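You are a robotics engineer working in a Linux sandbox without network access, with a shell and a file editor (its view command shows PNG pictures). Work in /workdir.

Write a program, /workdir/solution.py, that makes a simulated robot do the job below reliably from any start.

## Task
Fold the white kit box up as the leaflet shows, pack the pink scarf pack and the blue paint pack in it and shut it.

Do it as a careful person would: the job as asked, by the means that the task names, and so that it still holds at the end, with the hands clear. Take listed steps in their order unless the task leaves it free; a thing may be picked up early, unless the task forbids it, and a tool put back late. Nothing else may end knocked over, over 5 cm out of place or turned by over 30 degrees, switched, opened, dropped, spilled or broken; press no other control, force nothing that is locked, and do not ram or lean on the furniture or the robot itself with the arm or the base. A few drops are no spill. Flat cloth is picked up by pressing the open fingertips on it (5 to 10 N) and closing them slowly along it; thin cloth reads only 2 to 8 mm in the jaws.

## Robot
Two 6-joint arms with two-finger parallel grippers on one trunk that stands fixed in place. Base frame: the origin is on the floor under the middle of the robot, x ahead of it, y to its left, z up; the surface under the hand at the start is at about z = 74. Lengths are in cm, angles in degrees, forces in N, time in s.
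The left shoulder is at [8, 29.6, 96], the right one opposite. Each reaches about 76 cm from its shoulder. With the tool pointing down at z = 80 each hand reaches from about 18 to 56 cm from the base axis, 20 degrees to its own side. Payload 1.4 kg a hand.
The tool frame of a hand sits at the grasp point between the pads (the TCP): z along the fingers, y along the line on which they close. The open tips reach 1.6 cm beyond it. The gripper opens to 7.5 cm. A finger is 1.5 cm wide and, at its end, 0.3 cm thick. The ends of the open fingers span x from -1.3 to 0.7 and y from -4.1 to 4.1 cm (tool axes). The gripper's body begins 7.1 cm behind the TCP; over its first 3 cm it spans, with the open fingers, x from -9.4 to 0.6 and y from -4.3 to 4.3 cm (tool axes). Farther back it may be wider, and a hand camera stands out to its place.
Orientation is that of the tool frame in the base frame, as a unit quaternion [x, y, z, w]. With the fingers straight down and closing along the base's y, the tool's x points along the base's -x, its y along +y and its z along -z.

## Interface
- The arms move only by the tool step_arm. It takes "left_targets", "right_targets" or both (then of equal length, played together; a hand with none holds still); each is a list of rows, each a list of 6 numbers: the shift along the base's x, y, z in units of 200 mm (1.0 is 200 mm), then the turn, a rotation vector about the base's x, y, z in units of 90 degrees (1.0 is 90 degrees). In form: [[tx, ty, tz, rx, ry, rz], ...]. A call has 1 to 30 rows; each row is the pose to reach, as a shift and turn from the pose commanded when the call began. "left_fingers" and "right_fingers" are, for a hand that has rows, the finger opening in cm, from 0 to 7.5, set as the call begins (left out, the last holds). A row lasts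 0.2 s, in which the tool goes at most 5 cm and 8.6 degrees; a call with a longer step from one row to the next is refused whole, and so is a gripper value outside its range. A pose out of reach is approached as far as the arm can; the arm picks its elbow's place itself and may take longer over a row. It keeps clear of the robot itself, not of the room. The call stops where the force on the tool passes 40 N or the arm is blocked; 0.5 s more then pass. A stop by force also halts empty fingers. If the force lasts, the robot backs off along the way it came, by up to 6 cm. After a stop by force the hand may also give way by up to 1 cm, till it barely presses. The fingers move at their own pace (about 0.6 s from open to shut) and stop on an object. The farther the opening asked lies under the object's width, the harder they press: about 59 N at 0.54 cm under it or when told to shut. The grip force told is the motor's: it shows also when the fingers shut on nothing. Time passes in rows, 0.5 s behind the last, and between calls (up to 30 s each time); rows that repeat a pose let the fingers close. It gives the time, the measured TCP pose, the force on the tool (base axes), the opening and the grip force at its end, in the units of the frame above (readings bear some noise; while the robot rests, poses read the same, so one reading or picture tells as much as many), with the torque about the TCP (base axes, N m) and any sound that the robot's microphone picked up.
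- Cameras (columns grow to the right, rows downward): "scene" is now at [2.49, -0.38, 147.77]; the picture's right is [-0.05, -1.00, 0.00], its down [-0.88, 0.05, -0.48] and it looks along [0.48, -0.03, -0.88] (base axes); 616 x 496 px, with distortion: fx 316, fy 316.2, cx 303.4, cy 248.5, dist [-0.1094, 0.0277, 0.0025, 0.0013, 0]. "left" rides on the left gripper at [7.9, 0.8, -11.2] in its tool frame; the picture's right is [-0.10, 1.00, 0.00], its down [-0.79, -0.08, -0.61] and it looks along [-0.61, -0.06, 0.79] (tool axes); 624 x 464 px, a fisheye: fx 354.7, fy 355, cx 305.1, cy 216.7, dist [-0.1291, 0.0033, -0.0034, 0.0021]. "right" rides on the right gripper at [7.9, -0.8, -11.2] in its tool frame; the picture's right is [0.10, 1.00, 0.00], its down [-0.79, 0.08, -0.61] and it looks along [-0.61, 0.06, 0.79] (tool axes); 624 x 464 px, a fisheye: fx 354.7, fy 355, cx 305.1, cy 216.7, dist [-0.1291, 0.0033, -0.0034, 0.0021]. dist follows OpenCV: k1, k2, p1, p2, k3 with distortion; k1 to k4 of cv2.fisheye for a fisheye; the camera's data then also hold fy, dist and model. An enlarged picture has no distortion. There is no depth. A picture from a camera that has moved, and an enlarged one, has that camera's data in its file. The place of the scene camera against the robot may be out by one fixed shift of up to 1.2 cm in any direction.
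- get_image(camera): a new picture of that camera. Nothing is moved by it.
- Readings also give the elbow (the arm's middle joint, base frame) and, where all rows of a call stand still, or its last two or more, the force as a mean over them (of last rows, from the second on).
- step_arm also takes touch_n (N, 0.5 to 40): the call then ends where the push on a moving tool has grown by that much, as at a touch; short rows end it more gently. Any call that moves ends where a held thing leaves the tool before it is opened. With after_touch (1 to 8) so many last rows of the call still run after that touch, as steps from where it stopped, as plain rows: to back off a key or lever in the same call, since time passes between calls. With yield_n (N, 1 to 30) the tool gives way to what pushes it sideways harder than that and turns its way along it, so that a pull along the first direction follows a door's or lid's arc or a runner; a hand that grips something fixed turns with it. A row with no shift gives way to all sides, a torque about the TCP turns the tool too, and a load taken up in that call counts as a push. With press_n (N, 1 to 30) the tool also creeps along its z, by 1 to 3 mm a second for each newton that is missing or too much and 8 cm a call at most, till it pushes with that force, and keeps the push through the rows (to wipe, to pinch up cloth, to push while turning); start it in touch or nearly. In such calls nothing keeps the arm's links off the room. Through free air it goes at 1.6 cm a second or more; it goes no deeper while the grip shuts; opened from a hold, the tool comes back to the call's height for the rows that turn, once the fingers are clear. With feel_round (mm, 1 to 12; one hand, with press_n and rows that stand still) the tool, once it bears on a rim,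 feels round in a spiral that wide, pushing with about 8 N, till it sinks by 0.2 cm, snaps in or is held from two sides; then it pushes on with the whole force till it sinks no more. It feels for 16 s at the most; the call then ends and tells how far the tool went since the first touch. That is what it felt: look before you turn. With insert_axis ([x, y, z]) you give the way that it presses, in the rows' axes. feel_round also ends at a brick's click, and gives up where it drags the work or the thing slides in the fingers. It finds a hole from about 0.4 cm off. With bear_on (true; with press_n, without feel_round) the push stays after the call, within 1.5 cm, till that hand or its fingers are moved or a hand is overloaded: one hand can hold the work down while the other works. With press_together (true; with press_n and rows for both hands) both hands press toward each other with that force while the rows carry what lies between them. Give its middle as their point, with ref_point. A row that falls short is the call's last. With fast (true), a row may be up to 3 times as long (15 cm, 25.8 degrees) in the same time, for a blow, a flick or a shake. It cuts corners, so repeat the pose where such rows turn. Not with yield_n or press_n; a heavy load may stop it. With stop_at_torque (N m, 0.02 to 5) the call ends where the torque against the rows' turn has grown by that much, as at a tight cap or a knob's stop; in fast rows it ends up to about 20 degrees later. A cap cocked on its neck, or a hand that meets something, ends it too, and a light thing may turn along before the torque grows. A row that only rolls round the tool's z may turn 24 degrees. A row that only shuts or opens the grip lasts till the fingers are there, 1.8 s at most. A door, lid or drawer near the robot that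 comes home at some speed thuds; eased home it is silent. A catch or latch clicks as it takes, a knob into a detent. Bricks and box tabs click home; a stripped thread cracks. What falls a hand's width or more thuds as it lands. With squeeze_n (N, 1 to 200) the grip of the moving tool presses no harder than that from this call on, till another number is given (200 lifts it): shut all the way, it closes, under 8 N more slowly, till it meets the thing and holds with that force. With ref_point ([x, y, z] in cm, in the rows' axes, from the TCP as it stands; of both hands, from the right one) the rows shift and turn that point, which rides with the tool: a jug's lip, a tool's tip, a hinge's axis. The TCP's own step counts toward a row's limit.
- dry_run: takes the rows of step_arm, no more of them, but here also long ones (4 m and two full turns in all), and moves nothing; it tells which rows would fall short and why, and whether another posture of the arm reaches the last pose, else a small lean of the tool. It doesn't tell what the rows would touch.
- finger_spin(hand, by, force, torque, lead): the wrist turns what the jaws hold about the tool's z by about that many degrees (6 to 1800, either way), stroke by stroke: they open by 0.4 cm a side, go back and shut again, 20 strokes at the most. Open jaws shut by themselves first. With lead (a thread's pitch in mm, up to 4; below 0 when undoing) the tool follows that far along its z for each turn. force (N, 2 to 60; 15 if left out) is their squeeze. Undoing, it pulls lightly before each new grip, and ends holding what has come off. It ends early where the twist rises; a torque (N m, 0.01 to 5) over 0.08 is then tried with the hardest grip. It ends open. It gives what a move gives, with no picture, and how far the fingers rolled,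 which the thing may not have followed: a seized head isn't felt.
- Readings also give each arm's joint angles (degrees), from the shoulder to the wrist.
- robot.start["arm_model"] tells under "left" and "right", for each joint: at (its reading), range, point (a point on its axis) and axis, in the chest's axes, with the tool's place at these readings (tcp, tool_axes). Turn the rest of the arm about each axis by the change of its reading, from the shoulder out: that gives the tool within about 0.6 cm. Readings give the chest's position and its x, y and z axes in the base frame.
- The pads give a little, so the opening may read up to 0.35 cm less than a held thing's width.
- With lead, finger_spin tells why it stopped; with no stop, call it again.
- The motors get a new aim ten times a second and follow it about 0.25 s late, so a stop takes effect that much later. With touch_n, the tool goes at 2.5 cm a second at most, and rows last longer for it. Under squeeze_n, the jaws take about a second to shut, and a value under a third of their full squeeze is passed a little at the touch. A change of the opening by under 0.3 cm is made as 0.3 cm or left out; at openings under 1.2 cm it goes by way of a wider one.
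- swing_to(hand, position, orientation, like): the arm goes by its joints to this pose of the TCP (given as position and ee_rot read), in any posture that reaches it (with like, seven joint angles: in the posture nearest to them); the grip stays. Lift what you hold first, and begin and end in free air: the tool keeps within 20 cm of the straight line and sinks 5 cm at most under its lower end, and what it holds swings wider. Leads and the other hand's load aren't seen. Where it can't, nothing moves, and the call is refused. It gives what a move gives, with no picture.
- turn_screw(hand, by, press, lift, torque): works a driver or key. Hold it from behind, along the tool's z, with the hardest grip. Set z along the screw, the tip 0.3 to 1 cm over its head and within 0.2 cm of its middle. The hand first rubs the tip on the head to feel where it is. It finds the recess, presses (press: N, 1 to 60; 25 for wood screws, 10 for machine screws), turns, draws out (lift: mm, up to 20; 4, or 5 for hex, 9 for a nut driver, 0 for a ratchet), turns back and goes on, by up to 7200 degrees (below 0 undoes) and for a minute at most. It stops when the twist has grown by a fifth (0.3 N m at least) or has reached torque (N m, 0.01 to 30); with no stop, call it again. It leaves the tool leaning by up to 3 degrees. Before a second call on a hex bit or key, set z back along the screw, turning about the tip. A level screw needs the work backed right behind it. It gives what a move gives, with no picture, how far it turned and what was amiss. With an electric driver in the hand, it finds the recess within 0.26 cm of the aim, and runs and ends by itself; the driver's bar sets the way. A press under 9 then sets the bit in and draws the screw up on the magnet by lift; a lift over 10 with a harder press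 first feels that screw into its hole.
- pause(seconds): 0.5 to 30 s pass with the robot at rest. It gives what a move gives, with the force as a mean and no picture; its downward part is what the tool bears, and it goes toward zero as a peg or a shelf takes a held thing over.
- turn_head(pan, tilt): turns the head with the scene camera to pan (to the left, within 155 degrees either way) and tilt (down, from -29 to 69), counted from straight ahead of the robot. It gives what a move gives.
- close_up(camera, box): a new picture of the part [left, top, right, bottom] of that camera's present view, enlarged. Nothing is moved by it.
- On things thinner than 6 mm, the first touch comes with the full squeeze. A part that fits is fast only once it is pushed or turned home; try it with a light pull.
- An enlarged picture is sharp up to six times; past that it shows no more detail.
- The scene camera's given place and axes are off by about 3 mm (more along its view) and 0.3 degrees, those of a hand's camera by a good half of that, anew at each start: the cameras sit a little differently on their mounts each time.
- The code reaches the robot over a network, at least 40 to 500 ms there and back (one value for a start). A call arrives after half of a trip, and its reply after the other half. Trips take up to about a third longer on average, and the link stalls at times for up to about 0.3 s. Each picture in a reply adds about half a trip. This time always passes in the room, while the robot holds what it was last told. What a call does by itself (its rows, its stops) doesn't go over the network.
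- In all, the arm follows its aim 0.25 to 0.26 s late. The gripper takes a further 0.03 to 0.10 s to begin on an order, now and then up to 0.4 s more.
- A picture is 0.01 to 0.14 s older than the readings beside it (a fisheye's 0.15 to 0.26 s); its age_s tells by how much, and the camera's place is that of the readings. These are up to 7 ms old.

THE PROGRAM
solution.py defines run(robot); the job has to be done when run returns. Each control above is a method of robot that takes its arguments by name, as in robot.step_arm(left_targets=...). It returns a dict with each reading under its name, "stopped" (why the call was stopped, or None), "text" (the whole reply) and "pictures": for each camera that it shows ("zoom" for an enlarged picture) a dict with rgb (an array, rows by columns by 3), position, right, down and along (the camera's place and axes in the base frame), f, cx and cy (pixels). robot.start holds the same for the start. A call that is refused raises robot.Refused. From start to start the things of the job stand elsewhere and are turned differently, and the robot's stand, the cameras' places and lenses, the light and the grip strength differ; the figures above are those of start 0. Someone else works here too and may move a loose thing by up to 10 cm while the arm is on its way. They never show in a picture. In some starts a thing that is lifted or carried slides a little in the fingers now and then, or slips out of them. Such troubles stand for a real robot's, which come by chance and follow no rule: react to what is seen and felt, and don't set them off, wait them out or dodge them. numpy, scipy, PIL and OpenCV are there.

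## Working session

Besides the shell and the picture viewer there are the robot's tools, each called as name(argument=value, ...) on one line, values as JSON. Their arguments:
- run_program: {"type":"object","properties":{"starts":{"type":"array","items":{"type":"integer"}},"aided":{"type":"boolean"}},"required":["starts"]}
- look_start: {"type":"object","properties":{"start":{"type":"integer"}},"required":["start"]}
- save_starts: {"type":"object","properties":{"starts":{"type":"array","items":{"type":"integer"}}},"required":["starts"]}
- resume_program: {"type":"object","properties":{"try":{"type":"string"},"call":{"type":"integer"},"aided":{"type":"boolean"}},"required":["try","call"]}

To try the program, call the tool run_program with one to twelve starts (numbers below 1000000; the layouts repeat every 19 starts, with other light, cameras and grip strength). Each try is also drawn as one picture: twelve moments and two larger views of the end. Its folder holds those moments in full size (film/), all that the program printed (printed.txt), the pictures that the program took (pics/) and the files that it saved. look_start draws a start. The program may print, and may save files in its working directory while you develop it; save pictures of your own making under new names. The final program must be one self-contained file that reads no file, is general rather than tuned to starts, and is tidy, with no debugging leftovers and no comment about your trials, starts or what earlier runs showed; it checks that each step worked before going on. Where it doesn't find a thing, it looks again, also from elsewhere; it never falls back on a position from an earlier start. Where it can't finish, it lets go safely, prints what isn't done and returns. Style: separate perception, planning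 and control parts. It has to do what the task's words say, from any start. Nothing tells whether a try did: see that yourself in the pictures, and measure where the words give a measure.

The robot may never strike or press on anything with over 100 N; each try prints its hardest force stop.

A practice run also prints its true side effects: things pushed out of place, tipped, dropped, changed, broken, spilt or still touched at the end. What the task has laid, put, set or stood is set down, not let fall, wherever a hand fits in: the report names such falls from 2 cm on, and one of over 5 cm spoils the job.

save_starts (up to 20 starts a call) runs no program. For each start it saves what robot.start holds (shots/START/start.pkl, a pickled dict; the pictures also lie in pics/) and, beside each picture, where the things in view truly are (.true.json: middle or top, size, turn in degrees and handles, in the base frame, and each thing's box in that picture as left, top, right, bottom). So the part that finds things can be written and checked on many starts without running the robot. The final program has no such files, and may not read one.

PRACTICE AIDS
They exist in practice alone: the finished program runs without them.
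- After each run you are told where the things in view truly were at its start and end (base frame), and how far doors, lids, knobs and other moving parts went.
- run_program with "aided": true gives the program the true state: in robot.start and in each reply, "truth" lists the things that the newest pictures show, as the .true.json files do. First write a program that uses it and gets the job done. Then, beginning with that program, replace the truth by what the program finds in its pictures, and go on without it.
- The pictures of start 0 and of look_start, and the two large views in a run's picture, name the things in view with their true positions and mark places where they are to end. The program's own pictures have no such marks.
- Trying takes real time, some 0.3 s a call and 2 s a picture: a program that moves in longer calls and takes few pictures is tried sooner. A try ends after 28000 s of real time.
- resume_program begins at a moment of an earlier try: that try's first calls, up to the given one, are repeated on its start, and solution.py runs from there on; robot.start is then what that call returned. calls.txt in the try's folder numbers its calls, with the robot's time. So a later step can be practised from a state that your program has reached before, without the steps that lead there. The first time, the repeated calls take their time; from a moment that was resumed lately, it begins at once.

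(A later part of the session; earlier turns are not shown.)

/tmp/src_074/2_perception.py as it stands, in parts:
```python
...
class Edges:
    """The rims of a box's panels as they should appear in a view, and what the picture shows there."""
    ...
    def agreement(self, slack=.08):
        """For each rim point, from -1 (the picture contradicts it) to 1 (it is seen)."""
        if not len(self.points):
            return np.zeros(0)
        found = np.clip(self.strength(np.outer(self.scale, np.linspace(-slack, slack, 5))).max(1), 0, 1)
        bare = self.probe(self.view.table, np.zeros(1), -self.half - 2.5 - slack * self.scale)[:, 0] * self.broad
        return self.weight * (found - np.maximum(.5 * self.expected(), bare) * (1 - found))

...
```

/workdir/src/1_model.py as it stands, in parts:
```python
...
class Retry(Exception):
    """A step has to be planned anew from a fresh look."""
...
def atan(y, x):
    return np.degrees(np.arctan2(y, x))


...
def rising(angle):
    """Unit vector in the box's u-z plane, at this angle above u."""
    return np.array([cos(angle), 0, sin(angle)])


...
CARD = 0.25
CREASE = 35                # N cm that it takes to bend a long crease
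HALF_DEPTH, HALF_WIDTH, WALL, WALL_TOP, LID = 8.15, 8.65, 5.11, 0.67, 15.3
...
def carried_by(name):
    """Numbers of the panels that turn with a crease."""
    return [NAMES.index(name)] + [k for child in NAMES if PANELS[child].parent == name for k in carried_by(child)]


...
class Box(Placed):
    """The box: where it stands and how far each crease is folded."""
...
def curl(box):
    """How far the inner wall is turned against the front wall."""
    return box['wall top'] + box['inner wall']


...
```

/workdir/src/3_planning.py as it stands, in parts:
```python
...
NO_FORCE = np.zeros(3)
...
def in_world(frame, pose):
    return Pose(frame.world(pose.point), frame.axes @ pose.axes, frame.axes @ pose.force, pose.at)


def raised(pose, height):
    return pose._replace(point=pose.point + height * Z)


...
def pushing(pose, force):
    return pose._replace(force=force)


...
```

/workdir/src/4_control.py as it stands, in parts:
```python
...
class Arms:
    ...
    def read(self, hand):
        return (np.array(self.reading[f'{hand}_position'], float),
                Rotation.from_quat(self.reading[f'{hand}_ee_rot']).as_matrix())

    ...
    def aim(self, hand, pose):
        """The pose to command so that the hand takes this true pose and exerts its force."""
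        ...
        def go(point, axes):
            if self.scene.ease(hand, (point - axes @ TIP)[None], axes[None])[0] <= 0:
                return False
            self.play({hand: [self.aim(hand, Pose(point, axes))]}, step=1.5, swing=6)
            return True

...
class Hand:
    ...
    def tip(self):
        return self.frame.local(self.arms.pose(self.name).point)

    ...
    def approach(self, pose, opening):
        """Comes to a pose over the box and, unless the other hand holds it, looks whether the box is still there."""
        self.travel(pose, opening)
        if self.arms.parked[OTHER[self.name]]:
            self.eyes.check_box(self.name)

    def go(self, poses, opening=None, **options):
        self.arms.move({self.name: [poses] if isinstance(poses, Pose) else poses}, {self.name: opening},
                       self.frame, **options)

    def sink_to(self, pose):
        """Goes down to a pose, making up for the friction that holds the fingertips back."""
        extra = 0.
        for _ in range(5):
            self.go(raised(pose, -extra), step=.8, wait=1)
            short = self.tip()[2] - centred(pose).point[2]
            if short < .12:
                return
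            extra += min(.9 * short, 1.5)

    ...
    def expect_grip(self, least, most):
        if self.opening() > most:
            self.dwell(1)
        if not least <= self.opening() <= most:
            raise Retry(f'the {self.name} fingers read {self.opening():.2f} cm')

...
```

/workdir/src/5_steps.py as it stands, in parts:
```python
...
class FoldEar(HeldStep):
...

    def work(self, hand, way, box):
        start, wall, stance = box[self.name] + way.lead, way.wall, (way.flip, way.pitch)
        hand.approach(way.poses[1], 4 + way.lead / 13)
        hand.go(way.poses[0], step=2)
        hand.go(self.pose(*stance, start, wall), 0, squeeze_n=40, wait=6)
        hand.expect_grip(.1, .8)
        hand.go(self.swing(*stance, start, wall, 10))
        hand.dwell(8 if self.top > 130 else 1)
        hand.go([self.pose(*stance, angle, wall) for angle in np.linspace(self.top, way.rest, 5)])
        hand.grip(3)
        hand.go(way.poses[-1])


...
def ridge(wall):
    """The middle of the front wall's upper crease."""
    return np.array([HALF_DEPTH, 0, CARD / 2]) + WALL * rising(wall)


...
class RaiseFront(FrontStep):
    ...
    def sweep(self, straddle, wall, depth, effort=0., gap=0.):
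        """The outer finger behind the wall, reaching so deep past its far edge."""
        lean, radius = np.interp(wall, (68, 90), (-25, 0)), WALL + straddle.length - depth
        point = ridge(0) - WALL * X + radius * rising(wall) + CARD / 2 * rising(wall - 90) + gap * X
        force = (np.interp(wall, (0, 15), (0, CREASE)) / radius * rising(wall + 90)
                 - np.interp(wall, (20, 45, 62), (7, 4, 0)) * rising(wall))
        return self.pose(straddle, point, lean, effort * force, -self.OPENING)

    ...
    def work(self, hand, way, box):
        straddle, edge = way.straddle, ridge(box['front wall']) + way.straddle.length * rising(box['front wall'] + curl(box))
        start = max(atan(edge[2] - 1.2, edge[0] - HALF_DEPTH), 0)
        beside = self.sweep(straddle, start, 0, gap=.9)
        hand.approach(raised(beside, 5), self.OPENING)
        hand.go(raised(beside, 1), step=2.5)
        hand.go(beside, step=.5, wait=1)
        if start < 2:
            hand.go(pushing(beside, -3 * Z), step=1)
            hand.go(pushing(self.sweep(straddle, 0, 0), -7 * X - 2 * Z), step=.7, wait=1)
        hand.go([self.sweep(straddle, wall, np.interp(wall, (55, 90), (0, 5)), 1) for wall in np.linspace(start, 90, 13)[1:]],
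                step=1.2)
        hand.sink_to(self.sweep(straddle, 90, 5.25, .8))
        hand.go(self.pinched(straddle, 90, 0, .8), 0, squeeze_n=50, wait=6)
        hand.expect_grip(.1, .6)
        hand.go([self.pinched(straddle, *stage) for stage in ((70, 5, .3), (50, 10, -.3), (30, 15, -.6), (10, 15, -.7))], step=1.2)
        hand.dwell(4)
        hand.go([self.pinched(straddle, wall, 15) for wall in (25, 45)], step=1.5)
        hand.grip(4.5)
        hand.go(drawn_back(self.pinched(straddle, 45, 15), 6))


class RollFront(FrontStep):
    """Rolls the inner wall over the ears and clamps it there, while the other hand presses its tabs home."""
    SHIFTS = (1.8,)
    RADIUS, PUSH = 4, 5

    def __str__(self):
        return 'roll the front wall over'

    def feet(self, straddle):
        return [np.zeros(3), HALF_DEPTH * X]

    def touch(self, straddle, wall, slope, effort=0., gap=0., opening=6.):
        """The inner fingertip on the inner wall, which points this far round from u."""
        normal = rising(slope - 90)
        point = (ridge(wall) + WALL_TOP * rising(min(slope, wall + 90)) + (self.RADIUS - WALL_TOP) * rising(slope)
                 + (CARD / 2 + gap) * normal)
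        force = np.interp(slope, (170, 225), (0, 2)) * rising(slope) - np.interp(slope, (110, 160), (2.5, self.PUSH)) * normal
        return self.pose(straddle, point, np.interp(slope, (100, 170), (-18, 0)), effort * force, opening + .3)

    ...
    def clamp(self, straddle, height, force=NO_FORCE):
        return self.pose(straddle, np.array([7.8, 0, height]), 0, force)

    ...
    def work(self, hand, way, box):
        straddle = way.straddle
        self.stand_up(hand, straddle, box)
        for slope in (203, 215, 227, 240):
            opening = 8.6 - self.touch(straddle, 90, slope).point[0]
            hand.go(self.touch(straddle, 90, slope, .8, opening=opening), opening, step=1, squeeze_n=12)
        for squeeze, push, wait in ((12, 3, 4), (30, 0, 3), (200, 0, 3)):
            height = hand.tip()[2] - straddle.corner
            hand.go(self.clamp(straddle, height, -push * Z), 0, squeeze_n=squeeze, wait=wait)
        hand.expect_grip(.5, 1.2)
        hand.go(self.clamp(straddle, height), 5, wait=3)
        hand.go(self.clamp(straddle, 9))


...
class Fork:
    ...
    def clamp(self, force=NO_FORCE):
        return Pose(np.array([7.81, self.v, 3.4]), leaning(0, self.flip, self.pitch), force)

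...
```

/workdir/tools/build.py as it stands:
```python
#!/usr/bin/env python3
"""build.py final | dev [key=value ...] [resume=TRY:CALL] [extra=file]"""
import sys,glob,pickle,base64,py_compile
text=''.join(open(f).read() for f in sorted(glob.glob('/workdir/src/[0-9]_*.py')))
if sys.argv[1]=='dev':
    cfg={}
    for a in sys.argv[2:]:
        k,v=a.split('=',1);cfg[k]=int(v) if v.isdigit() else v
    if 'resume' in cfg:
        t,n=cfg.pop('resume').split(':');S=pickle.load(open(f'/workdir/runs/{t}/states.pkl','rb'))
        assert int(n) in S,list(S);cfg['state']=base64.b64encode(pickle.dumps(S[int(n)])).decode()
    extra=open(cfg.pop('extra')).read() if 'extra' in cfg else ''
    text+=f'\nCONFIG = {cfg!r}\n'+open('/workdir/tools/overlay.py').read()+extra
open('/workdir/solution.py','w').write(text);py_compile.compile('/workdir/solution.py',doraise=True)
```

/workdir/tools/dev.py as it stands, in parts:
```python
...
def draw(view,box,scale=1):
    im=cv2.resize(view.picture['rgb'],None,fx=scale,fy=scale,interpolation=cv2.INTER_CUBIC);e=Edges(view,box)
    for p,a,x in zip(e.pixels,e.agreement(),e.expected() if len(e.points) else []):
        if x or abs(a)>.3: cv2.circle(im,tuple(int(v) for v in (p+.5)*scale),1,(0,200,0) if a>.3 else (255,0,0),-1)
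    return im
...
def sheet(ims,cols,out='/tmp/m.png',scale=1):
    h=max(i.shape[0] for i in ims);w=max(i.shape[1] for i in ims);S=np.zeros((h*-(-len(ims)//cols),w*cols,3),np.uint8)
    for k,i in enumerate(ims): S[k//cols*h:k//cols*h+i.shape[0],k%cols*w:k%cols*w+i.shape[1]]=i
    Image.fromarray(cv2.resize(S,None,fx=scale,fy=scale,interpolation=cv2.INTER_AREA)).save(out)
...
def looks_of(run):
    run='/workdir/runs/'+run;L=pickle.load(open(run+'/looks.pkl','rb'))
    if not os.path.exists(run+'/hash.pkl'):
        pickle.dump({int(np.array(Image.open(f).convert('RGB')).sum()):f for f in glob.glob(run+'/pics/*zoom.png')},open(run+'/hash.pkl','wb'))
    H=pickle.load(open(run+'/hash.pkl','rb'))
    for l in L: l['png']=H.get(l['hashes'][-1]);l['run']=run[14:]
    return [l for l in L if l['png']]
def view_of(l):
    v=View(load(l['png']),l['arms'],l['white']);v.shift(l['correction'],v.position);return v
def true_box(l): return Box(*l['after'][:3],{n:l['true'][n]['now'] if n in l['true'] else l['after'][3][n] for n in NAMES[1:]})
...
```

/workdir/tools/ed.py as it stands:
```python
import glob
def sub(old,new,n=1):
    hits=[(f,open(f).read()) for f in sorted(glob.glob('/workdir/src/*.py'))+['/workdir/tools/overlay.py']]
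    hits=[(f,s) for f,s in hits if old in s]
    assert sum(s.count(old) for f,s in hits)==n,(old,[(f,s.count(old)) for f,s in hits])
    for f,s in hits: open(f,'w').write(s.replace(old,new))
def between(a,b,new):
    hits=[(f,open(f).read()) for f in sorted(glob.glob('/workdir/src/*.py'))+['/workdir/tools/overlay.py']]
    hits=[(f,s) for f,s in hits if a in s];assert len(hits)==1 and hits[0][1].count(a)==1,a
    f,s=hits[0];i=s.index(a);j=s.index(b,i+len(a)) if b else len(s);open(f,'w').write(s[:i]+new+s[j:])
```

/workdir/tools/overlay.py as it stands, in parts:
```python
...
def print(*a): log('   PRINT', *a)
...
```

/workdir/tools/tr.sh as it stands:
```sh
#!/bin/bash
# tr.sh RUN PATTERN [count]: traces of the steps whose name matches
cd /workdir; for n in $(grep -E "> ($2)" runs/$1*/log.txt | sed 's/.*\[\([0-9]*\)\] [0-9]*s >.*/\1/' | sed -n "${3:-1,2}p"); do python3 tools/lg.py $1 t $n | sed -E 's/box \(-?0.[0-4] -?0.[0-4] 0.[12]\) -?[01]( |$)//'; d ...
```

```bash
cd /workdir; cat > /tmp/e.py <<'EOF'
exec(open('/workdir/tools/ed.py').read())
sub("CREASE = 35 ","CREASE = 28 ")
sub("np.interp(wall, (68, 90), (-25, 0)), WALL + straddle.length - depth","np.interp(wall, (0, 25, 68, 90), (-5, -25, -25, 0)), WALL + straddle.length - depth")
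sub("- np.interp(wall, (20, 45, 62), (7, 4, 0)) * rising(wall))","- np.interp(wall, (12, 30, 62), (7, 5, 0)) * rising(wall))")
between('''    def work(self, hand, way, box):
        straddle, edge = way''','''        hand.sink_to(''','''    def prise(self, hand, straddle, start):
        """Lifts the far edge by friction; gives the angle reached, or None if the edge has slipped off the finger."""
        beside, lifted = self.sweep(straddle, start, 0, gap=.9), max(start + 8, 26)
        hand.go(raised(beside, 1), step=2.5)
        hand.go(beside, step=.5, wait=1)
        if start < 2:
            hand.go(pushing(beside, -4 * Z), step=1)
            hand.go(pushing(self.sweep(straddle, 0, 0), -7 * X - 3 * Z), step=.7, wait=1)
        hand.go([self.sweep(straddle, wall, 0, 1) for wall in np.linspace(start, lifted, 5)[1:]], step=1.5, wait=1)
        if hand.borne(self.sweep(straddle, lifted, 0, 1)) > .35:
            return lifted
        hand.go([raised(self.sweep(straddle, lifted, 0, gap=1), 1), raised(beside, 3)], step=3)
        return None

    def work(self, hand, way, box):
        straddle, edge = way.straddle, ridge(box['front wall']) + way.straddle.length * rising(box['front wall'] + curl(box))
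        start = max(atan(edge[2] - 1.2, edge[0] - HALF_DEPTH), 0)
        hand.approach(raised(self.sweep(straddle, start, 0, gap=.9), 5), self.OPENING)
        lifted = next(filter(None, (self.prise(hand, straddle, start) for _ in range(3))), None)
        if not lifted:
            raise Retry('the edge slips off the finger')
        hand.go([self.sweep(straddle, wall, np.interp(wall, (55, 90), (0, 5)), 1) for wall in np.linspace(lifted, 90, 10)[1:]],
                step=1.2)
''')
sub('''    def sink_to(self, pose):''','''    def borne(self, pose):
        """The share of this pose's force that meets resistance, judged by how far the hand stays behind its command."""
        command = self.arms.command[self.name][0]
        lead = command - self.arms.aim(self.name, in_world(self.frame, pushing(pose, NO_FORCE)))[0]
        print('borne', (command - self.arms.read(self.name)[0]) @ lead / (lead @ lead))
        return (command - self.arms.read(self.name)[0]) @ lead / (lead @ lead)

    def sink_to(self, pose):''')
sub("RADIUS, PUSH = 4, 5","RADIUS, PUSH = 4.2, 9")
sub("np.interp(slope, (170, 225), (0, 2)) * rising(slope) - np.interp(slope, (110, 160), (2.5, self.PUSH)) * normal","np.interp(slope, (160, 200), (0, 3)) * rising(slope) - np.interp(slope, (110, 160, 195), (2.5, 5, self.PUSH)) * normal")
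between('''        for slope in (203, 215, 227, 240):''','''        hand.go(self.clamp(straddle, height), 5''','''        for slope, spare in ((205, .8), (218, .6), (230, .3), (242, 0)):
            opening = 8.6 + spare - self.touch(straddle, 90, slope).point[0]
            hand.go(self.touch(straddle, 90, slope, 1, opening=opening), opening, step=1, squeeze_n=12)
        for squeeze, push, wait in ((12, 3, 4), (30, 0, 3), (200, 0, 3)):
            height = hand.tip()[2] - straddle.corner
            hand.go(self.clamp(straddle, height, -push * Z), 0, squeeze_n=squeeze, wait=wait)
        hand.expect_grip(.5, 1.2)
''')
EOF
python3 /tmp/e.py; python3 tools/build.py dev resume=075_start16:335 tail=10 steps=3
```

```text
(no output)
```

resume_program(try="075_start16", call=334, aided=true)

```text
start 16: the program ran to its end; ended at 783 s after 80 calls; force stops 0; side effects: none; picture: runs/078_start16/film.png
truly, at the start (base frame, cm): white kit box middle [40.0, -0.3, 74.1], turned 141.0 degrees; pink scarf pack middle [65.1, -1.8, 75.0], turned 87.0 degrees; white kit box inside top [39.9, -0.4, 74.3], turned 141.0 degrees; blue paint pack middle [65.9, 16.3, 74.9], turned -165.0 degrees; white kit box back wall middle [33.3, -8.7, 74.1], turned to -0.0 degrees (shut 90.0, open 0.0); white kit box right front ear middle [38.0, 15.1, 74.1], turned to -0.0 degrees (shut 90.0, open 0.0); white kit box lid middle [26.9, -16.6, 74.1], turned to 0.0 degrees (shut 90.0, open 0.0); white kit box right back ear middle [24.6, -1.6, 74.1], turned to 0.0 degrees (shut 90.0, open 0.0); white kit box right side middle [31.2, 6.7, 74.1], turned to 0.0 degrees (shut 90.0, open 0.0); white kit box left back ear middle [42.0, -15.7, 74.1], turned to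 0.0 degrees (shut 90.0, open 0.0); white kit box right lid wing middle [18.7, -10.5, 74.1], turned to 0.0 degrees (shut 90.0, open 0.0); white kit box left lid wing middle [34.6, -23.3, 74.1], turned to 0.0 degrees (shut 90.0, open 0.0); white kit box front wall middle [46.7, 8.0, 74.1], turned to -0.0 degrees (shut 90.0, open 0.0); white kit box wall top middle [48.5, 10.3, 74.1], turned to -0.0 degrees (shut 90.0, open 0.0); white kit box inner wall middle [50.3, 12.5, 74.1], turned to -0.0 degrees (shut 90.0, open 0.0); white kit box lid flap middle [20.8, -24.2, 74.1], turned to 0.0 degrees (shut 90.0, open 0.0)
truly, at the end (base frame, cm): white kit box middle [39.4, 5.9, 74.1], turned 151.0 degrees; pink scarf pack middle [65.1, -1.8, 75.0], turned 87.0 degrees; white kit box inside top [39.3, 5.8, 74.3], turned 151.0 degrees; blue paint pack middle [65.9, 16.3, 74.9], turned -165.0 degrees; kit box leaflet middle [49.0, -30.0, 87.3], turned -132.0 degrees; white kit box lid flap middle [24.7, -21.0, 74.2], turned to 0.6 degrees (shut 90.0, open 0.0); white kit box right front ear middle [38.0, 15.6, 76.8], turned to 89.6 degrees (shut 90.0, open 0.0); white kit box left lid wing middle [38.1, -17.6, 74.2], turned to 0.2 degrees (shut 90.0, open 0.0); white kit box wall top middle [43.1, 12.8, 79.4], turned to 69.8 degrees (shut 90.0, open 0.0); white kit box lid middle [29.3, -12.4, 74.2], turned to -0.1 degrees (shut 90.0, open 0.0); white kit box right side middle [31.7, 10.1, 76.7], turned to 88.3 degrees (shut 90.0, open 0.0); white kit box front wall middle [43.3, 13.1, 76.7], turned to 89.8 degrees (shut 90.0, open 0.0); white kit box inner wall middle [42.9, 12.5, 77.0], turned to 108.2 degrees (shut 90.0, open 0.0); white kit box right lid wing middle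 [20.3, -7.9, 74.2], turned to 0.5 degrees (shut 90.0, open 0.0); white kit box left front ear middle [48.2, 10.0, 76.8], turned to 89.6 degrees (shut 90.0, open 0.0); white kit box left back ear middle [40.7, -3.8, 76.8], turned to 88.7 degrees (shut 90.0, open 0.0)
truly, parts that move: white kit box back wall turns from 90 (shut) to 0 (open) degrees: -0 at the start, -0.4 to 0.2 on the way, 0.1 at the end; white kit box right front ear turns from 90 (shut) to 0 (open) degrees: -0 at the start, -0 to 92.8 on the way, 89.6 at the end; white kit box lid turns from 90 (shut) to 0 (open) degrees: 0 at the start, -0.2 to 0.3 on the way, -0.1 at the end; white kit box right back ear turns from 90 (shut) to 0 (open) degrees: 0 at the start, 0 to 88.2 on the way, 88 at the end; white kit box right side turns from 90 (shut) to 0 (open) degrees: 0 at the start, 0 to 90.4 on the way, 88.3 at the end; white kit box left back ear turns from 90 (shut) to 0 (open) degrees: 0 at the start, 0 to 88.8 on the way, 88.7 at the end; white kit box right lid wing turns from 90 (shut) to 0 (open) degrees: 0 at the start, 0 to 0.6 on the way, 0.5 at the end; white kit box left lid wing turns from 90 (shut) to 0 (open) degrees: 0 at the start, 0 to 0.2 on the way, 0.2 at the end
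e right wi
```

```bash
cd /workdir; python3 tools/lg.py 078; tools/tr.sh 078 "r|press" 1,3 | grep -v " r (" 
```

```text
== 078_start16
=> @(40 6 61) RS=87 RFE=88 RBE=88 LS=88 LFE=88 LBE=89
336 raise front wall L e14 c0 f1 p0 | hold (-4 -2) e30 c12 !! borne 0.7059353276384506 !! the left fingers read 0.00 cm =>
360 raise front wall L e14 c6 f1 p0 | hold (-4 -2) e30 c12 !! borne 0.6803199063261892 => FW=50/46 WT=12/40 IW=29/2
388 roll front wall over L e12 c0 f1 p0 | hold (-4 -2) e30 c12 !! the left fingers read 1.64 cm => FW=90 WT=25/70 IW=11/108 !! dev stop. Not done: roll the front wall over, press the front wall's
[336] 1s > raise the front wall left e14 c0 flip=1 pitch=0 at=(13.3 1.8) | hold (-4 -2) e30 c12
 [342] l (16.5 1.9 5.4)(19.5 1.9 5.1) F (-2 8 1) 
 [343] l (16.5 1.8 1.4)(19.5 1.8 1.1) F (-0 2 1) 
 [344] l (16.6 1.8 0.5)(19.6 1.8 0.2) F (-0 -0 1) 
 [345] l (16.5 1.8 0.0)(19.5 1.8 -0.3) F (1 -2 2) 
 [346] l (15.0 1.9 0.2)(18.1 1.9 -0.2) F (7 -1 2) 
 [347] l (14.0 1.9 6.3)(16.7 1.9 4.9) F (-1 8 0) FW=18 IW=11 WT=12
 PRINT borne 0.7059353276384506
 [348] l (2.4 2.0 5.9)(5.4 2.0 5.6) F (0 3 0) FW=3 IW=-1 WT=-1
 [349] l (2.8 2.0 5.7)(5.8 1.9 5.5) F (1 2 0) 
 [350] l (5.5 1.9 5.5)w0.00 F (-1 1 -0) 
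 PRINT raise the front wall: the left fingers read 0.00 cm; looking again
 [351] l (5.4 1.9 5.5)w0.00 F (-0 1 1) 
 [352] l (5.3 2.0 6.8)w0.00 F (1 -0 -1) 
 [353] l (5.2 2.2 11.4)w0.00 F (0 -0 -3) 
 [354] l (22.5 25.3 22.3)w0.00 F (2 -3 3) 
[360] 25s =: at (39.5 5.9 61.4) err (0.0 -0.2 -0.6) FW=0/3 BW=-3/0
[360] 25s > raise the front wall left e14 c6 flip=1 pitch=0 at=(13.3 1.8) | hold (-4 -2) e30 c12
 [366] l (16.5 2.0 5.4)(19.4 2.0 5.1) F (-2 7 1) 
 [367] l (16.6 1.8 1.4)(19.6 1.7 1.1) F (0 -0 3) 
 [368] l (16.5 1.8 0.5)(19.5 1.8 0.2) F (-0 1 1) 
 [369] l (16.5 1.8 0.0)(19.4 1.8 -0.3) F (-2 8 3) FW=0
 [370] l (15.0 1.9 0.2)(18.1 1.9 -0.2) F (7 -2 4) 
 [371] l (13.9 1.8 6.3)(16.7 1.8 5.0) F (3 2 0) FW=20 IW=9 WT=11
 PRINT borne 0.6803199063261892
 [372] l (4.4 1.8 6.6)(7.5 1.8 6.5) F (4 1 3) FW=90 IW=4 LFE=90 RFE=90 WT=6
 [373] l (4.5 1.8 6.4)(7.5 1.8 6.3) F (3 1 3) 
 [374] l (4.6 1.7 5.7)(7.6 1.7 5.6) F (3 -1 4) IW=2 WT=3
 [375] l (4.6 1.7 5.7)(7.6 1.7 5.6) F (3 1 5) 
 [376] l (4.6 1.7 5.7)(7.6 1.7 5.6) F (2 -0 6) 
 [377] l (4.6 1.7 5.1)(7.7 1.6 5.0) F (3 -2 2) 
 [378] l (7.4 1.9 5.1)w0.23 F (3 1 1) IW=-0 WT=-0
 [379] l (12.5 1.7 2.2)w0.23 F (-1 -2 9) FW=27 IW=5 LFE=88 RFE=89 WT=72
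 [381] l (11.3 1.6 3.7)w0.23 F (-1 -7 0) FW=46 IW=2 WT=57
 [382] l (9.2 1.9 3.1)(13.6 1.9 4.2) F (-0 -1 0) WT=40
 [383] l (7.8 1.9 8.9)(12.1 1.9 10.0) F (1 7 -1) 
 [384] l (20.8 24.1 22.3)(24.8 26.3 22.3) F (1 -2 0) 
[388] 62s =: at (39.4 5.7 61.6) err (0.0 -0.2 -0.4) FW=50/46 WT=12/40 IW=29/2
[388] 62s > roll the front wall over left e12 c0 flip=1 pitch=0 at=(13.3 1.8) | hold (-4 -2) e30 c12
 [394] l (12.6 2.0 12.2)(18.3 2.0 10.4) F (-3 6 -1) 
 [395] l (11.6 2.0 7.9)(17.3 1.9 6.1) F (2 -5 0) FW=48
 [396] l (4.2 2.0 3.7)(10.2 2.0 3.7) F (-1 1 6) FW=90 IW=16 LFE=90 LS=90 RFE=93 RS=90 WT=97
 [397] l (4.6 2.0 3.1)(10.0 2.0 3.1) F (-1 -1 6) IW=26
 [398] l (5.3 2.0 2.3)(9.9 2.0 2.4) F (-1 -0 4) IW=44
 [399] l (6.1 2.0 1.8)(9.9 2.0 2.0) F (-3 -3 3) IW=59 RFE=90
 [400] l (6.3 2.0 1.9)(9.2 2.0 1.9) F (-6 -5 4) 
 [401] l (6.2 2.0 1.9)(8.3 2.0 1.9) F (-0 1 3) IW=62
 [402] l (6.4 2.0 1.9)(8.3 2.0 1.9) F (-0 3 0) FW=89 IW=70 WT=92
 [403] l (6.5 2.0 2.0)(8.1 2.0 1.9) F (1 0 1) IW=82 RS=89 WT=83
 PRINT roll the front wall over: the left fingers read 1.64 cm; looking again
 [405] l (7.0 1.9 2.0)(8.0 1.9 2.0) F (2 -4 -1) IW=108 WT=70
 [406] l (5.7 2.0 2.1)(9.1 1.9 1.9) F (1 -0 -0) 
 [407] l (5.6 2.0 3.3)(9.0 1.9 3.3) F (1 -2 -1) 
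 [408] l (5.4 2.2 10.9)(8.8 2.1 10.9) F (1 2 -2) 
 [409] l (21.7 24.3 22.2)(24.7 25.9 22.3) F (2 -3 2) 
[415] 89s =: at (39.4 5.7 61.3) err (0.0 -0.2 0.3) FW=91/90 WT=25/70 IW=11/108
```

```bash
cd /workdir; sed -n 1,262p src/2_perception.py; cat tools/dev.py
```

```text
# =================================================================================== perception

def blueness(rgb):
    return (rgb[..., 2] - rgb[..., 0]) / (rgb.sum(-1) + 30)


def card_colour(rgb):
    """The colour cast of a picture, from the least blue of its brighter pixels."""
    pixels = cv2.GaussianBlur(rgb, (0, 0), 2)[::3, ::3].reshape(-1, 3)
    pixels = pixels[pixels.sum(1) > np.median(pixels.sum(1))]
    colour = np.median(pixels[blueness(pixels) <= np.percentile(blueness(pixels), 20)], 0)
    return colour / colour.mean()


class View:
    """A picture with its camera, and how much each pixel looks like the blue table."""

    def __init__(self, picture, arms=None, white=None):
        self.picture, self.arms = picture, arms
        self.position = np.array(picture['position'], float)
        self.axes = np.array([picture['right'], picture['down'], picture['along']], float)
        rgb = cv2.GaussianBlur(np.float32(picture['rgb']), (0, 0), .7)
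        self.white = card_colour(rgb) if white is None else white
        self.rgb = rgb / self.white
        self.brown = -blueness(cv2.GaussianBlur(self.rgb, (0, 0), .8))
        self.table = np.clip((-self.brown - .045) / .04, 0, 1)
        self.light = np.log(self.rgb[..., 0] + 15)

    def shift(self, motion, about):
        """Moves the camera by a shift and a turn about a point."""
        rotation = turn(motion[3:])
        self.position = rotation @ (self.position - about) + about + motion[:3]
        self.axes = self.axes @ rotation.T

    def project(self, points):
        return self.pixels((points - self.position) @ self.axes.T)

    def pixels(self, rays):
        picture = self.picture
        x, y = (rays[..., k] / np.maximum(rays[..., 2], 1e-3) for k in (0, 1))
        square = x * x + y * y + 1e-12
        if picture.get('model') == 'fisheye':
            angle = np.arctan(np.sqrt(square))
            scale = angle * np.polyval([*picture['dist'][::-1], 1], angle ** 2) / np.sqrt(square)
            x, y = x * scale, y * scale
        elif picture.get('model') == 'radial':
            k1, k2, p1, p2, k3 = picture['dist']
            scale = np.polyval([k3, k2, k1, 1], square)
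            x, y = (x * scale + 2 * p1 * x * y + p2 * (square + 2 * x * x),
                    y * scale + p1 * (square + 2 * y * y) + 2 * p2 * x * y)
        pixels = np.stack([x * picture['f'] + picture['cx'], y * picture.get('fy', picture['f']) + picture['cy']], -1)
        return np.where((square < 3)[..., None], pixels, -1e3)

    def sees(self, points, border=3):
        """Which points are in the picture and not behind the robot."""
        pixels = self.project(points)
        seen = ((pixels > border) & (pixels < np.array(self.table.shape[::-1]) - border)).all(-1)
        if self.arms is not None:
            rays = points - self.position
            ledge = self.position[0] + rays[..., 0] * (CHEST_Z + CHEST_HALF - self.position[2]) / rays[..., 2]
            seen &= (ledge > CHEST_FRONT + .5) | (points[..., 2] > CHEST_Z + CHEST_HALF)
            centres, radii = self.arms[:, :3] - self.position, self.arms[:, 3]
            along = unit(rays) @ centres.T
            seen &= ~((dot(centres, centres) - along ** 2 < radii ** 2) & (along < norm(rays)[..., None])).any(-1)
        return seen


def sample(image, pixels):
    return ndimage.map_coordinates(image, [pixels[..., 1], pixels[..., 0]], order=1, cval=0)


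def arm_shadow(hand, q):
    """Balls (x, y, z, radius) that cover what an arm can hide from the scene camera."""
    chain = forward(hand, q)
    upper = np.c_[np.linspace(chain.joints[0], chain.joints[2], 6), np.full(6, 6.5)]
    return np.r_[np.c_[cover(chain), COVER_RADII + .5], np.c_[balls(chain), BALL_RADII + 1], upper]


# ------------------------------------------------------------------------------ the box's edges

class Edges:
    """The rims of a box's panels as they should appear in a view, and what the picture shows there."""

    def __init__(self, view, box, panels=None):
        self.view = view
        axes, origins = box.frames()
        chosen = np.flatnonzero(np.isin(RIM_PANEL, panels)) if panels else np.arange(len(RIM))
        points = dot(axes[RIM_PANEL[chosen]], RIM[chosen, None]) + origins[RIM_PANEL[chosen]]
        seen = view.sees(points, 8) & ~self.hidden(points, axes, origins)
        chosen, self.points = chosen[seen], points[seen]
        self.panel = RIM_PANEL[chosen]
        outward, normal = dot(axes[self.panel], RIM_OUTWARD[chosen, None]), axes[self.panel, :, 2]
        ray = unit(self.points - view.position)
        across = np.cross(np.cross(normal, outward), ray)
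        self.weight = norm(across)
        self.across = unit(across) * np.where(dot(across, outward) < 0, -1, 1)[:, None]
        self.pixels = view.project(self.points)
        step = (view.project(self.points + .05 * self.across) - self.pixels) / .05
        self.scale, self.direction = norm(step), unit(step)
        self.half = CARD / 2 * abs(dot(normal, self.across)) * self.scale
        self.facing = dot(outward, ray) < 0
        self.cut = RIM_CUT[chosen]
        self.core = self.facing & self.cut & (self.half > .6)
        self.broad = dot(outward, self.across) > .15

    def hidden(self, points, axes, origins):
        hidden = np.zeros(len(points), bool)
        for planes, frame, origin in zip(PLANES, axes, origins):
            eye, ends = ((p - origin) @ frame - CARD / 2 * Z for p in (self.view.position, points))
            behind = np.flatnonzero(ends[:, 2] * np.sign(eye[2]) < -.15)
            ends = ends[behind]
            hidden[behind] |= outside(planes, ends + (eye - ends) * (ends[:, 2] / (ends[:, 2] - eye[2]))[:, None]) < .15
        return hidden

    def probe(self, image, offsets, further):
        return sample(image, self.pixels[:, None] + (offsets + further[:, None])[..., None] * self.direction[:, None])

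    def strength(self, offsets):
        """How clearly each rim shows at these offsets (pixels): as card against table, or by its brown core."""
        light, table, half = self.view.light, self.view.table, self.half
        face = np.where(self.facing, -half, half)
        step = self.probe(light, offsets, face - 1.3) - self.probe(light, offsets, face + 1.3)
        step = np.where(self.facing[:, None], (step + self.probe(light, offsets, half - 1.3)
                                               - self.probe(light, offsets, half + 1.3)), step)
        outline = step * self.probe(table, offsets, half + 3.5) * (1 - self.probe(table, offsets, face - 2.5))
        brown = self.view.brown
        beside = np.maximum(self.probe(brown, offsets, -half - 2.5), self.probe(brown, offsets, half + 2.5))
        core = self.probe(brown, offsets, 0 * half) - np.maximum(beside, -.01)
        return np.where(self.core[:, None], np.maximum(core / .04, np.tanh(outline / .3) * .65), outline / .3)

    def expected(self):
        return self.core | (self.probe(self.view.table, np.zeros(1), self.half + 3.5)[:, 0] > .5)

    def agreement(self, slack=.08):
        """For each rim point, from -1 (the picture contradicts it) to 1 (it is seen)."""
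        if not len(self.points):
            return np.zeros(0)
        found = np.clip(self.strength(np.outer(self.scale, np.linspace(-slack, slack, 5))).max(1), 0, 1)
        bare = self.probe(self.view.table, np.zeros(1), -self.half - 2.5 - slack * self.scale)[:, 0] * self.broad
        return self.weight * (found - np.maximum(.5 * self.expected(), bare) * (1 - found))

    def measure(self, reach):
        """Offsets (cm) of the rims that are found within reach, and which these are."""
        offsets = np.linspace(-reach, reach, 25)
        strength = self.strength(np.outer(self.scale, offsets)) if len(self.points) else np.zeros((0, 25))
        best = (strength * (1 - .3 * (offsets / reach) ** 2)).argmax(1)
        found = (strength.max(1) > .5) & (best > 0) & (best < 24)
        peak = np.maximum(strength - .7 * strength[np.arange(len(best)), best, None], 0)
        peak *= abs(offsets - offsets[best, None]) < np.maximum(2 / self.scale[:, None], reach / 10)
        return (peak @ offsets / (peak.sum(1) + 1e-9))[found], found

    def motion_rows(self, about):
        """How each rim moves across itself for a shift (cm) and a turn (degrees) about a point."""
        return np.c_[self.across, np.radians(np.cross(self.points - about, self.across))]

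    def crease_row(self, box, name):
        axes, origins = (part[NAMES.index(name)] for part in box.frames())
        hinge = axes @ np.r_[PANELS[name].hinge, CARD / 2] + origins
        row = self.motion_rows(hinge)[:, 3:] @ (axes @ heading(PANELS[name].away - 90))
        return row * np.isin(self.panel, carried_by(name))


def robust_step(rows, offsets, spread, reach, done):
    """Least-squares change that meets the offsets, held back by a prior on the change made so far."""
    change, prior = np.zeros(rows.shape[1]), np.diag(1 / np.square(spread))
    for width in reach * np.array([1, .5, .3, .3]):
        weights = 1 / (1 + ((offsets - rows @ change) / width) ** 2) ** 2 / .15 ** 2
        information = rows.T @ (rows * weights[:, None]) + prior
        change = np.linalg.solve(information, rows.T @ (weights * offsets) - prior @ done)
    return change, information


def fit_box(view, box, creases=(), reaches=(.6, .3, .2), panels=None):
    """The box's place and the angles of these creases, drawn onto the edges in the view."""
    spread, done = np.r_[2, 2, 5, [4] * len(creases)], np.zeros(3 + len(creases))
    for reach in reaches:
        edges = Edges(view, box, panels)
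        offsets, found = edges.measure(reach)
        rows = np.column_stack([edges.motion_rows(box.origin)[:, [0, 1, 5]]] + [edges.crease_row(box, n) for n in creases])
        change, _ = robust_step(rows[found], offsets, spread, reach, done)
        done += change
        box = box.at(box.x + change[0], box.y + change[1], box.yaw + change[2])
        box = box.folded({name: box[name] + step for name, step in zip(creases, change[3:])})
    return box


def fit_camera(view, box, about, spread, reaches):
    """Moves the view's camera till the box's edges match; returns that motion and how well it is known."""
    done, information = np.zeros(6), None
    for reach in reaches:
        edges = Edges(view, box)
        offsets, found = edges.measure(reach)
        change, information = robust_step(-edges.motion_rows(about + done[:3])[found], offsets, spread, reach, done)
        view.shift(change, about + done[:3])
        done = np.r_[done[:3] + change[:3], turn_vector(turn(change[3:]) @ turn(done[3:]))]
    return done, information


def fit_scene_camera(view, box, done, reach):
    """Moves the scene camera and the blank together, till the blank has its true size and shape."""
    edges = Edges(view, box)
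    offsets, found = edges.measure(reach)
    rows = np.c_[-edges.motion_rows(view.position), edges.motion_rows(box.origin)[:, [0, 1, 5]]]
    change, _ = robust_step(rows[found], offsets, [.01, .01, .8, .15, .15, .01, 9, 9, 9], reach, np.r_[done, 0, 0, 0])
    view.shift(change[:6], view.position)
    return change[:6], box.at(box.x + change[6], box.y + change[7], box.yaw + change[8])


def match(view, box, panels=None):
    """Share of the expected edges that the view shows, and how many were expected."""
    edges = Edges(view, box, panels)
    if not len(edges.points):
        return 0., 0
    agreement = edges.agreement(.15)
    telling = edges.expected() | (abs(agreement) > .3)
    return agreement[telling].sum() / (edges.weight[telling].sum() + 1e-9), int(telling.sum())


def certainty(view, box, panels=None):
    share, count = match(view, box, panels)
    return share - 10 / max(count, 1)


def angles_of(name):
    return [{name: angle} for angle in range(-40 if name.endswith('ear') else 0, 125, 2)]


def front_angles(walls, curls, shares=(.3, .7)):
    """Sets of angles of the front wall's three creases; the upper one takes such a share of the curl."""
    tops = [(both, np.clip(share * both, both - 105, 90)) for both, share in itertools.product(curls, shares)]
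    return [{'front wall': wall, 'wall top': top, 'inner wall': both - top} for wall in walls for both, top in tops]


def scan_creases(view, box, candidates, margin=0.):
    """The box with the best supported of these sets of angles, if that beats its own by the margin."""
    panels = sorted({k for name in candidates[0] for k in carried_by(name)})
    boxes = [box] + [box.folded(angles) for angles in candidates]
    scores = np.array([Edges(view, other, panels).agreement(.12).sum() for other in boxes])
    scores[0] += margin
    return boxes[scores.argmax()]


# ------------------------------------------------------------------------- things on the table

class TopView:
    """A scene view laid out on the table's plane."""
    STEP, CORNER = .5, np.array([0., -75.])

    def __init__(self, view):
        self.view = view
        self.points = np.dstack([np.moveaxis(np.mgrid[:200, :280], 0, -1) * self.STEP + self.CORNER,
                                 np.full((200, 280), TABLE)])
        self.seen, pixels = view.sees(self.points), view.project(self.points)
        self.table = sample(view.table, pixels) * self.seen
        self.light = sample(view.light, pixels)

    def cells(self, points):
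        """Where points appear on the table's plane, as (column, row) in sixteenths of a cell."""
        eye = self.view.position
        ground = eye + (points - eye) * (TABLE - eye[2]) / (points[..., 2:] - eye[2])
import glob,json,pickle,time,sys,os
from PIL import Image
for f in sorted(glob.glob('/workdir/src/[0-9]_*.py')): exec(compile(open(f).read(),f,'exec'))
np.set_printoptions(precision=2,suppress=True,linewidth=200)
def load(png):
    p=json.load(open(png[:-4]+'.json'));p['rgb']=np.array(Image.open(png).convert('RGB'));return p
def truth_of(k):
    T={}
    for f in glob.glob(f'/workdir/shots/{k}/pics/*.true.json'):
        t=json.load(open(f));t=t if isinstance(t,list) else t['things']
        T.update({x['name']:x for x in t})
    return T
def draw(view,box,scale=1):
    im=cv2.resize(view.picture['rgb'],None,fx=scale,fy=scale,interpolation=cv2.INTER_CUBIC);e=Edges(view,box)
    for p,a,x in zip(e.pixels,e.agreement(),e.expected() if len(e.points) else []):
        if x or abs(a)>.3: cv2.circle(im,tuple(int(v) for v in (p+.5)*scale),1,(0,200,0) if a>.3 else (255,0,0),-1)
    return im
def poly(im,view,P,col=(255,255,0),scale=1): cv2.polylines(im,[np.int32((view.project(P)+.5)*scale)],True,col,1)
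def sheet(ims,cols,out='/tmp/m.png',scale=1):
    h=max(i.shape[0] for i in ims);w=max(i.shape[1] for i in ims);S=np.zeros((h*-(-len(ims)//cols),w*cols,3),np.uint8)
    for k,i in enumerate(ims): S[k//cols*h:k//cols*h+i.shape[0],k%cols*w:k%cols*w+i.shape[1]]=i
    Image.fromarray(cv2.resize(S,None,fx=scale,fy=scale,interpolation=cv2.INTER_AREA)).save(out)
def short(n): return ''.join(w[0] for w in n.split()).upper()
def looks_of(run):
    run='/workdir/runs/'+run;L=pickle.load(open(run+'/looks.pkl','rb'))
    if not os.path.exists(run+'/hash.pkl'):
        pickle.dump({int(np.array(Image.open(f).convert('RGB')).sum()):f for f in glob.glob(run+'/pics/*zoom.png')},open(run+'/hash.pkl','wb'))
    H=pickle.load(open(run+'/hash.pkl','rb'))
    for l in L: l['png']=H.get(l['hashes'][-1]);l['run']=run[14:]
    return [l for l in L if l['png']]
def view_of(l):
    v=View(load(l['png']),l['arms'],l['white']);v.shift(l['correction'],v.position);return v
def true_box(l): return Box(*l['after'][:3],{n:l['true'][n]['now'] if n in l['true'] else l['after'][3][n] for n in NAMES[1:]})
def scene_of(run,n):
    d=pickle.load(open(f'/workdir/runs/{run}/states.pkl','rb'))[n];s=Scene()
    s.box=Box(*d['box']);s.table=d['table'];s.leaflet=d['leaflet'] and Leaflet(*d['leaflet']);s.locked=d['locked']
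    s.packs={n:Pack(n,*v) for n,v in d['packs'].items()};s.packed={n:Pack(n,*v) for n,v in d['packed'].items()}
    for h in SIGN: vars(s.errors[h]).update(d['errors'][h])
    return s
```

```bash
cd /workdir; cat > /tmp/t.py <<'EOF'
exec(open('/workdir/tools/dev.py').read())
L=looks_of('078_start16');ims=[]
for l in L[-2:]:
    v=view_of(l);t=true_box(l);a=Box(*l['after']);P=sorted(carried_by('front wall'))
    print(l['n'],[round(Edges(v,b,P).agreement(.12).sum(),1) for b in (t,a)],[len(Edges(v,b,P).points) for b in (t,a)])
    ims+=[draw(v,t),draw(v,a)]
sheet(ims,2)
EOF
python3 /tmp/t.py
```

```text
388 [np.float64(45.1), np.float64(57.4)] [261, 259]
415 [np.float64(80.9), np.float64(93.9)] [232, 252]
```

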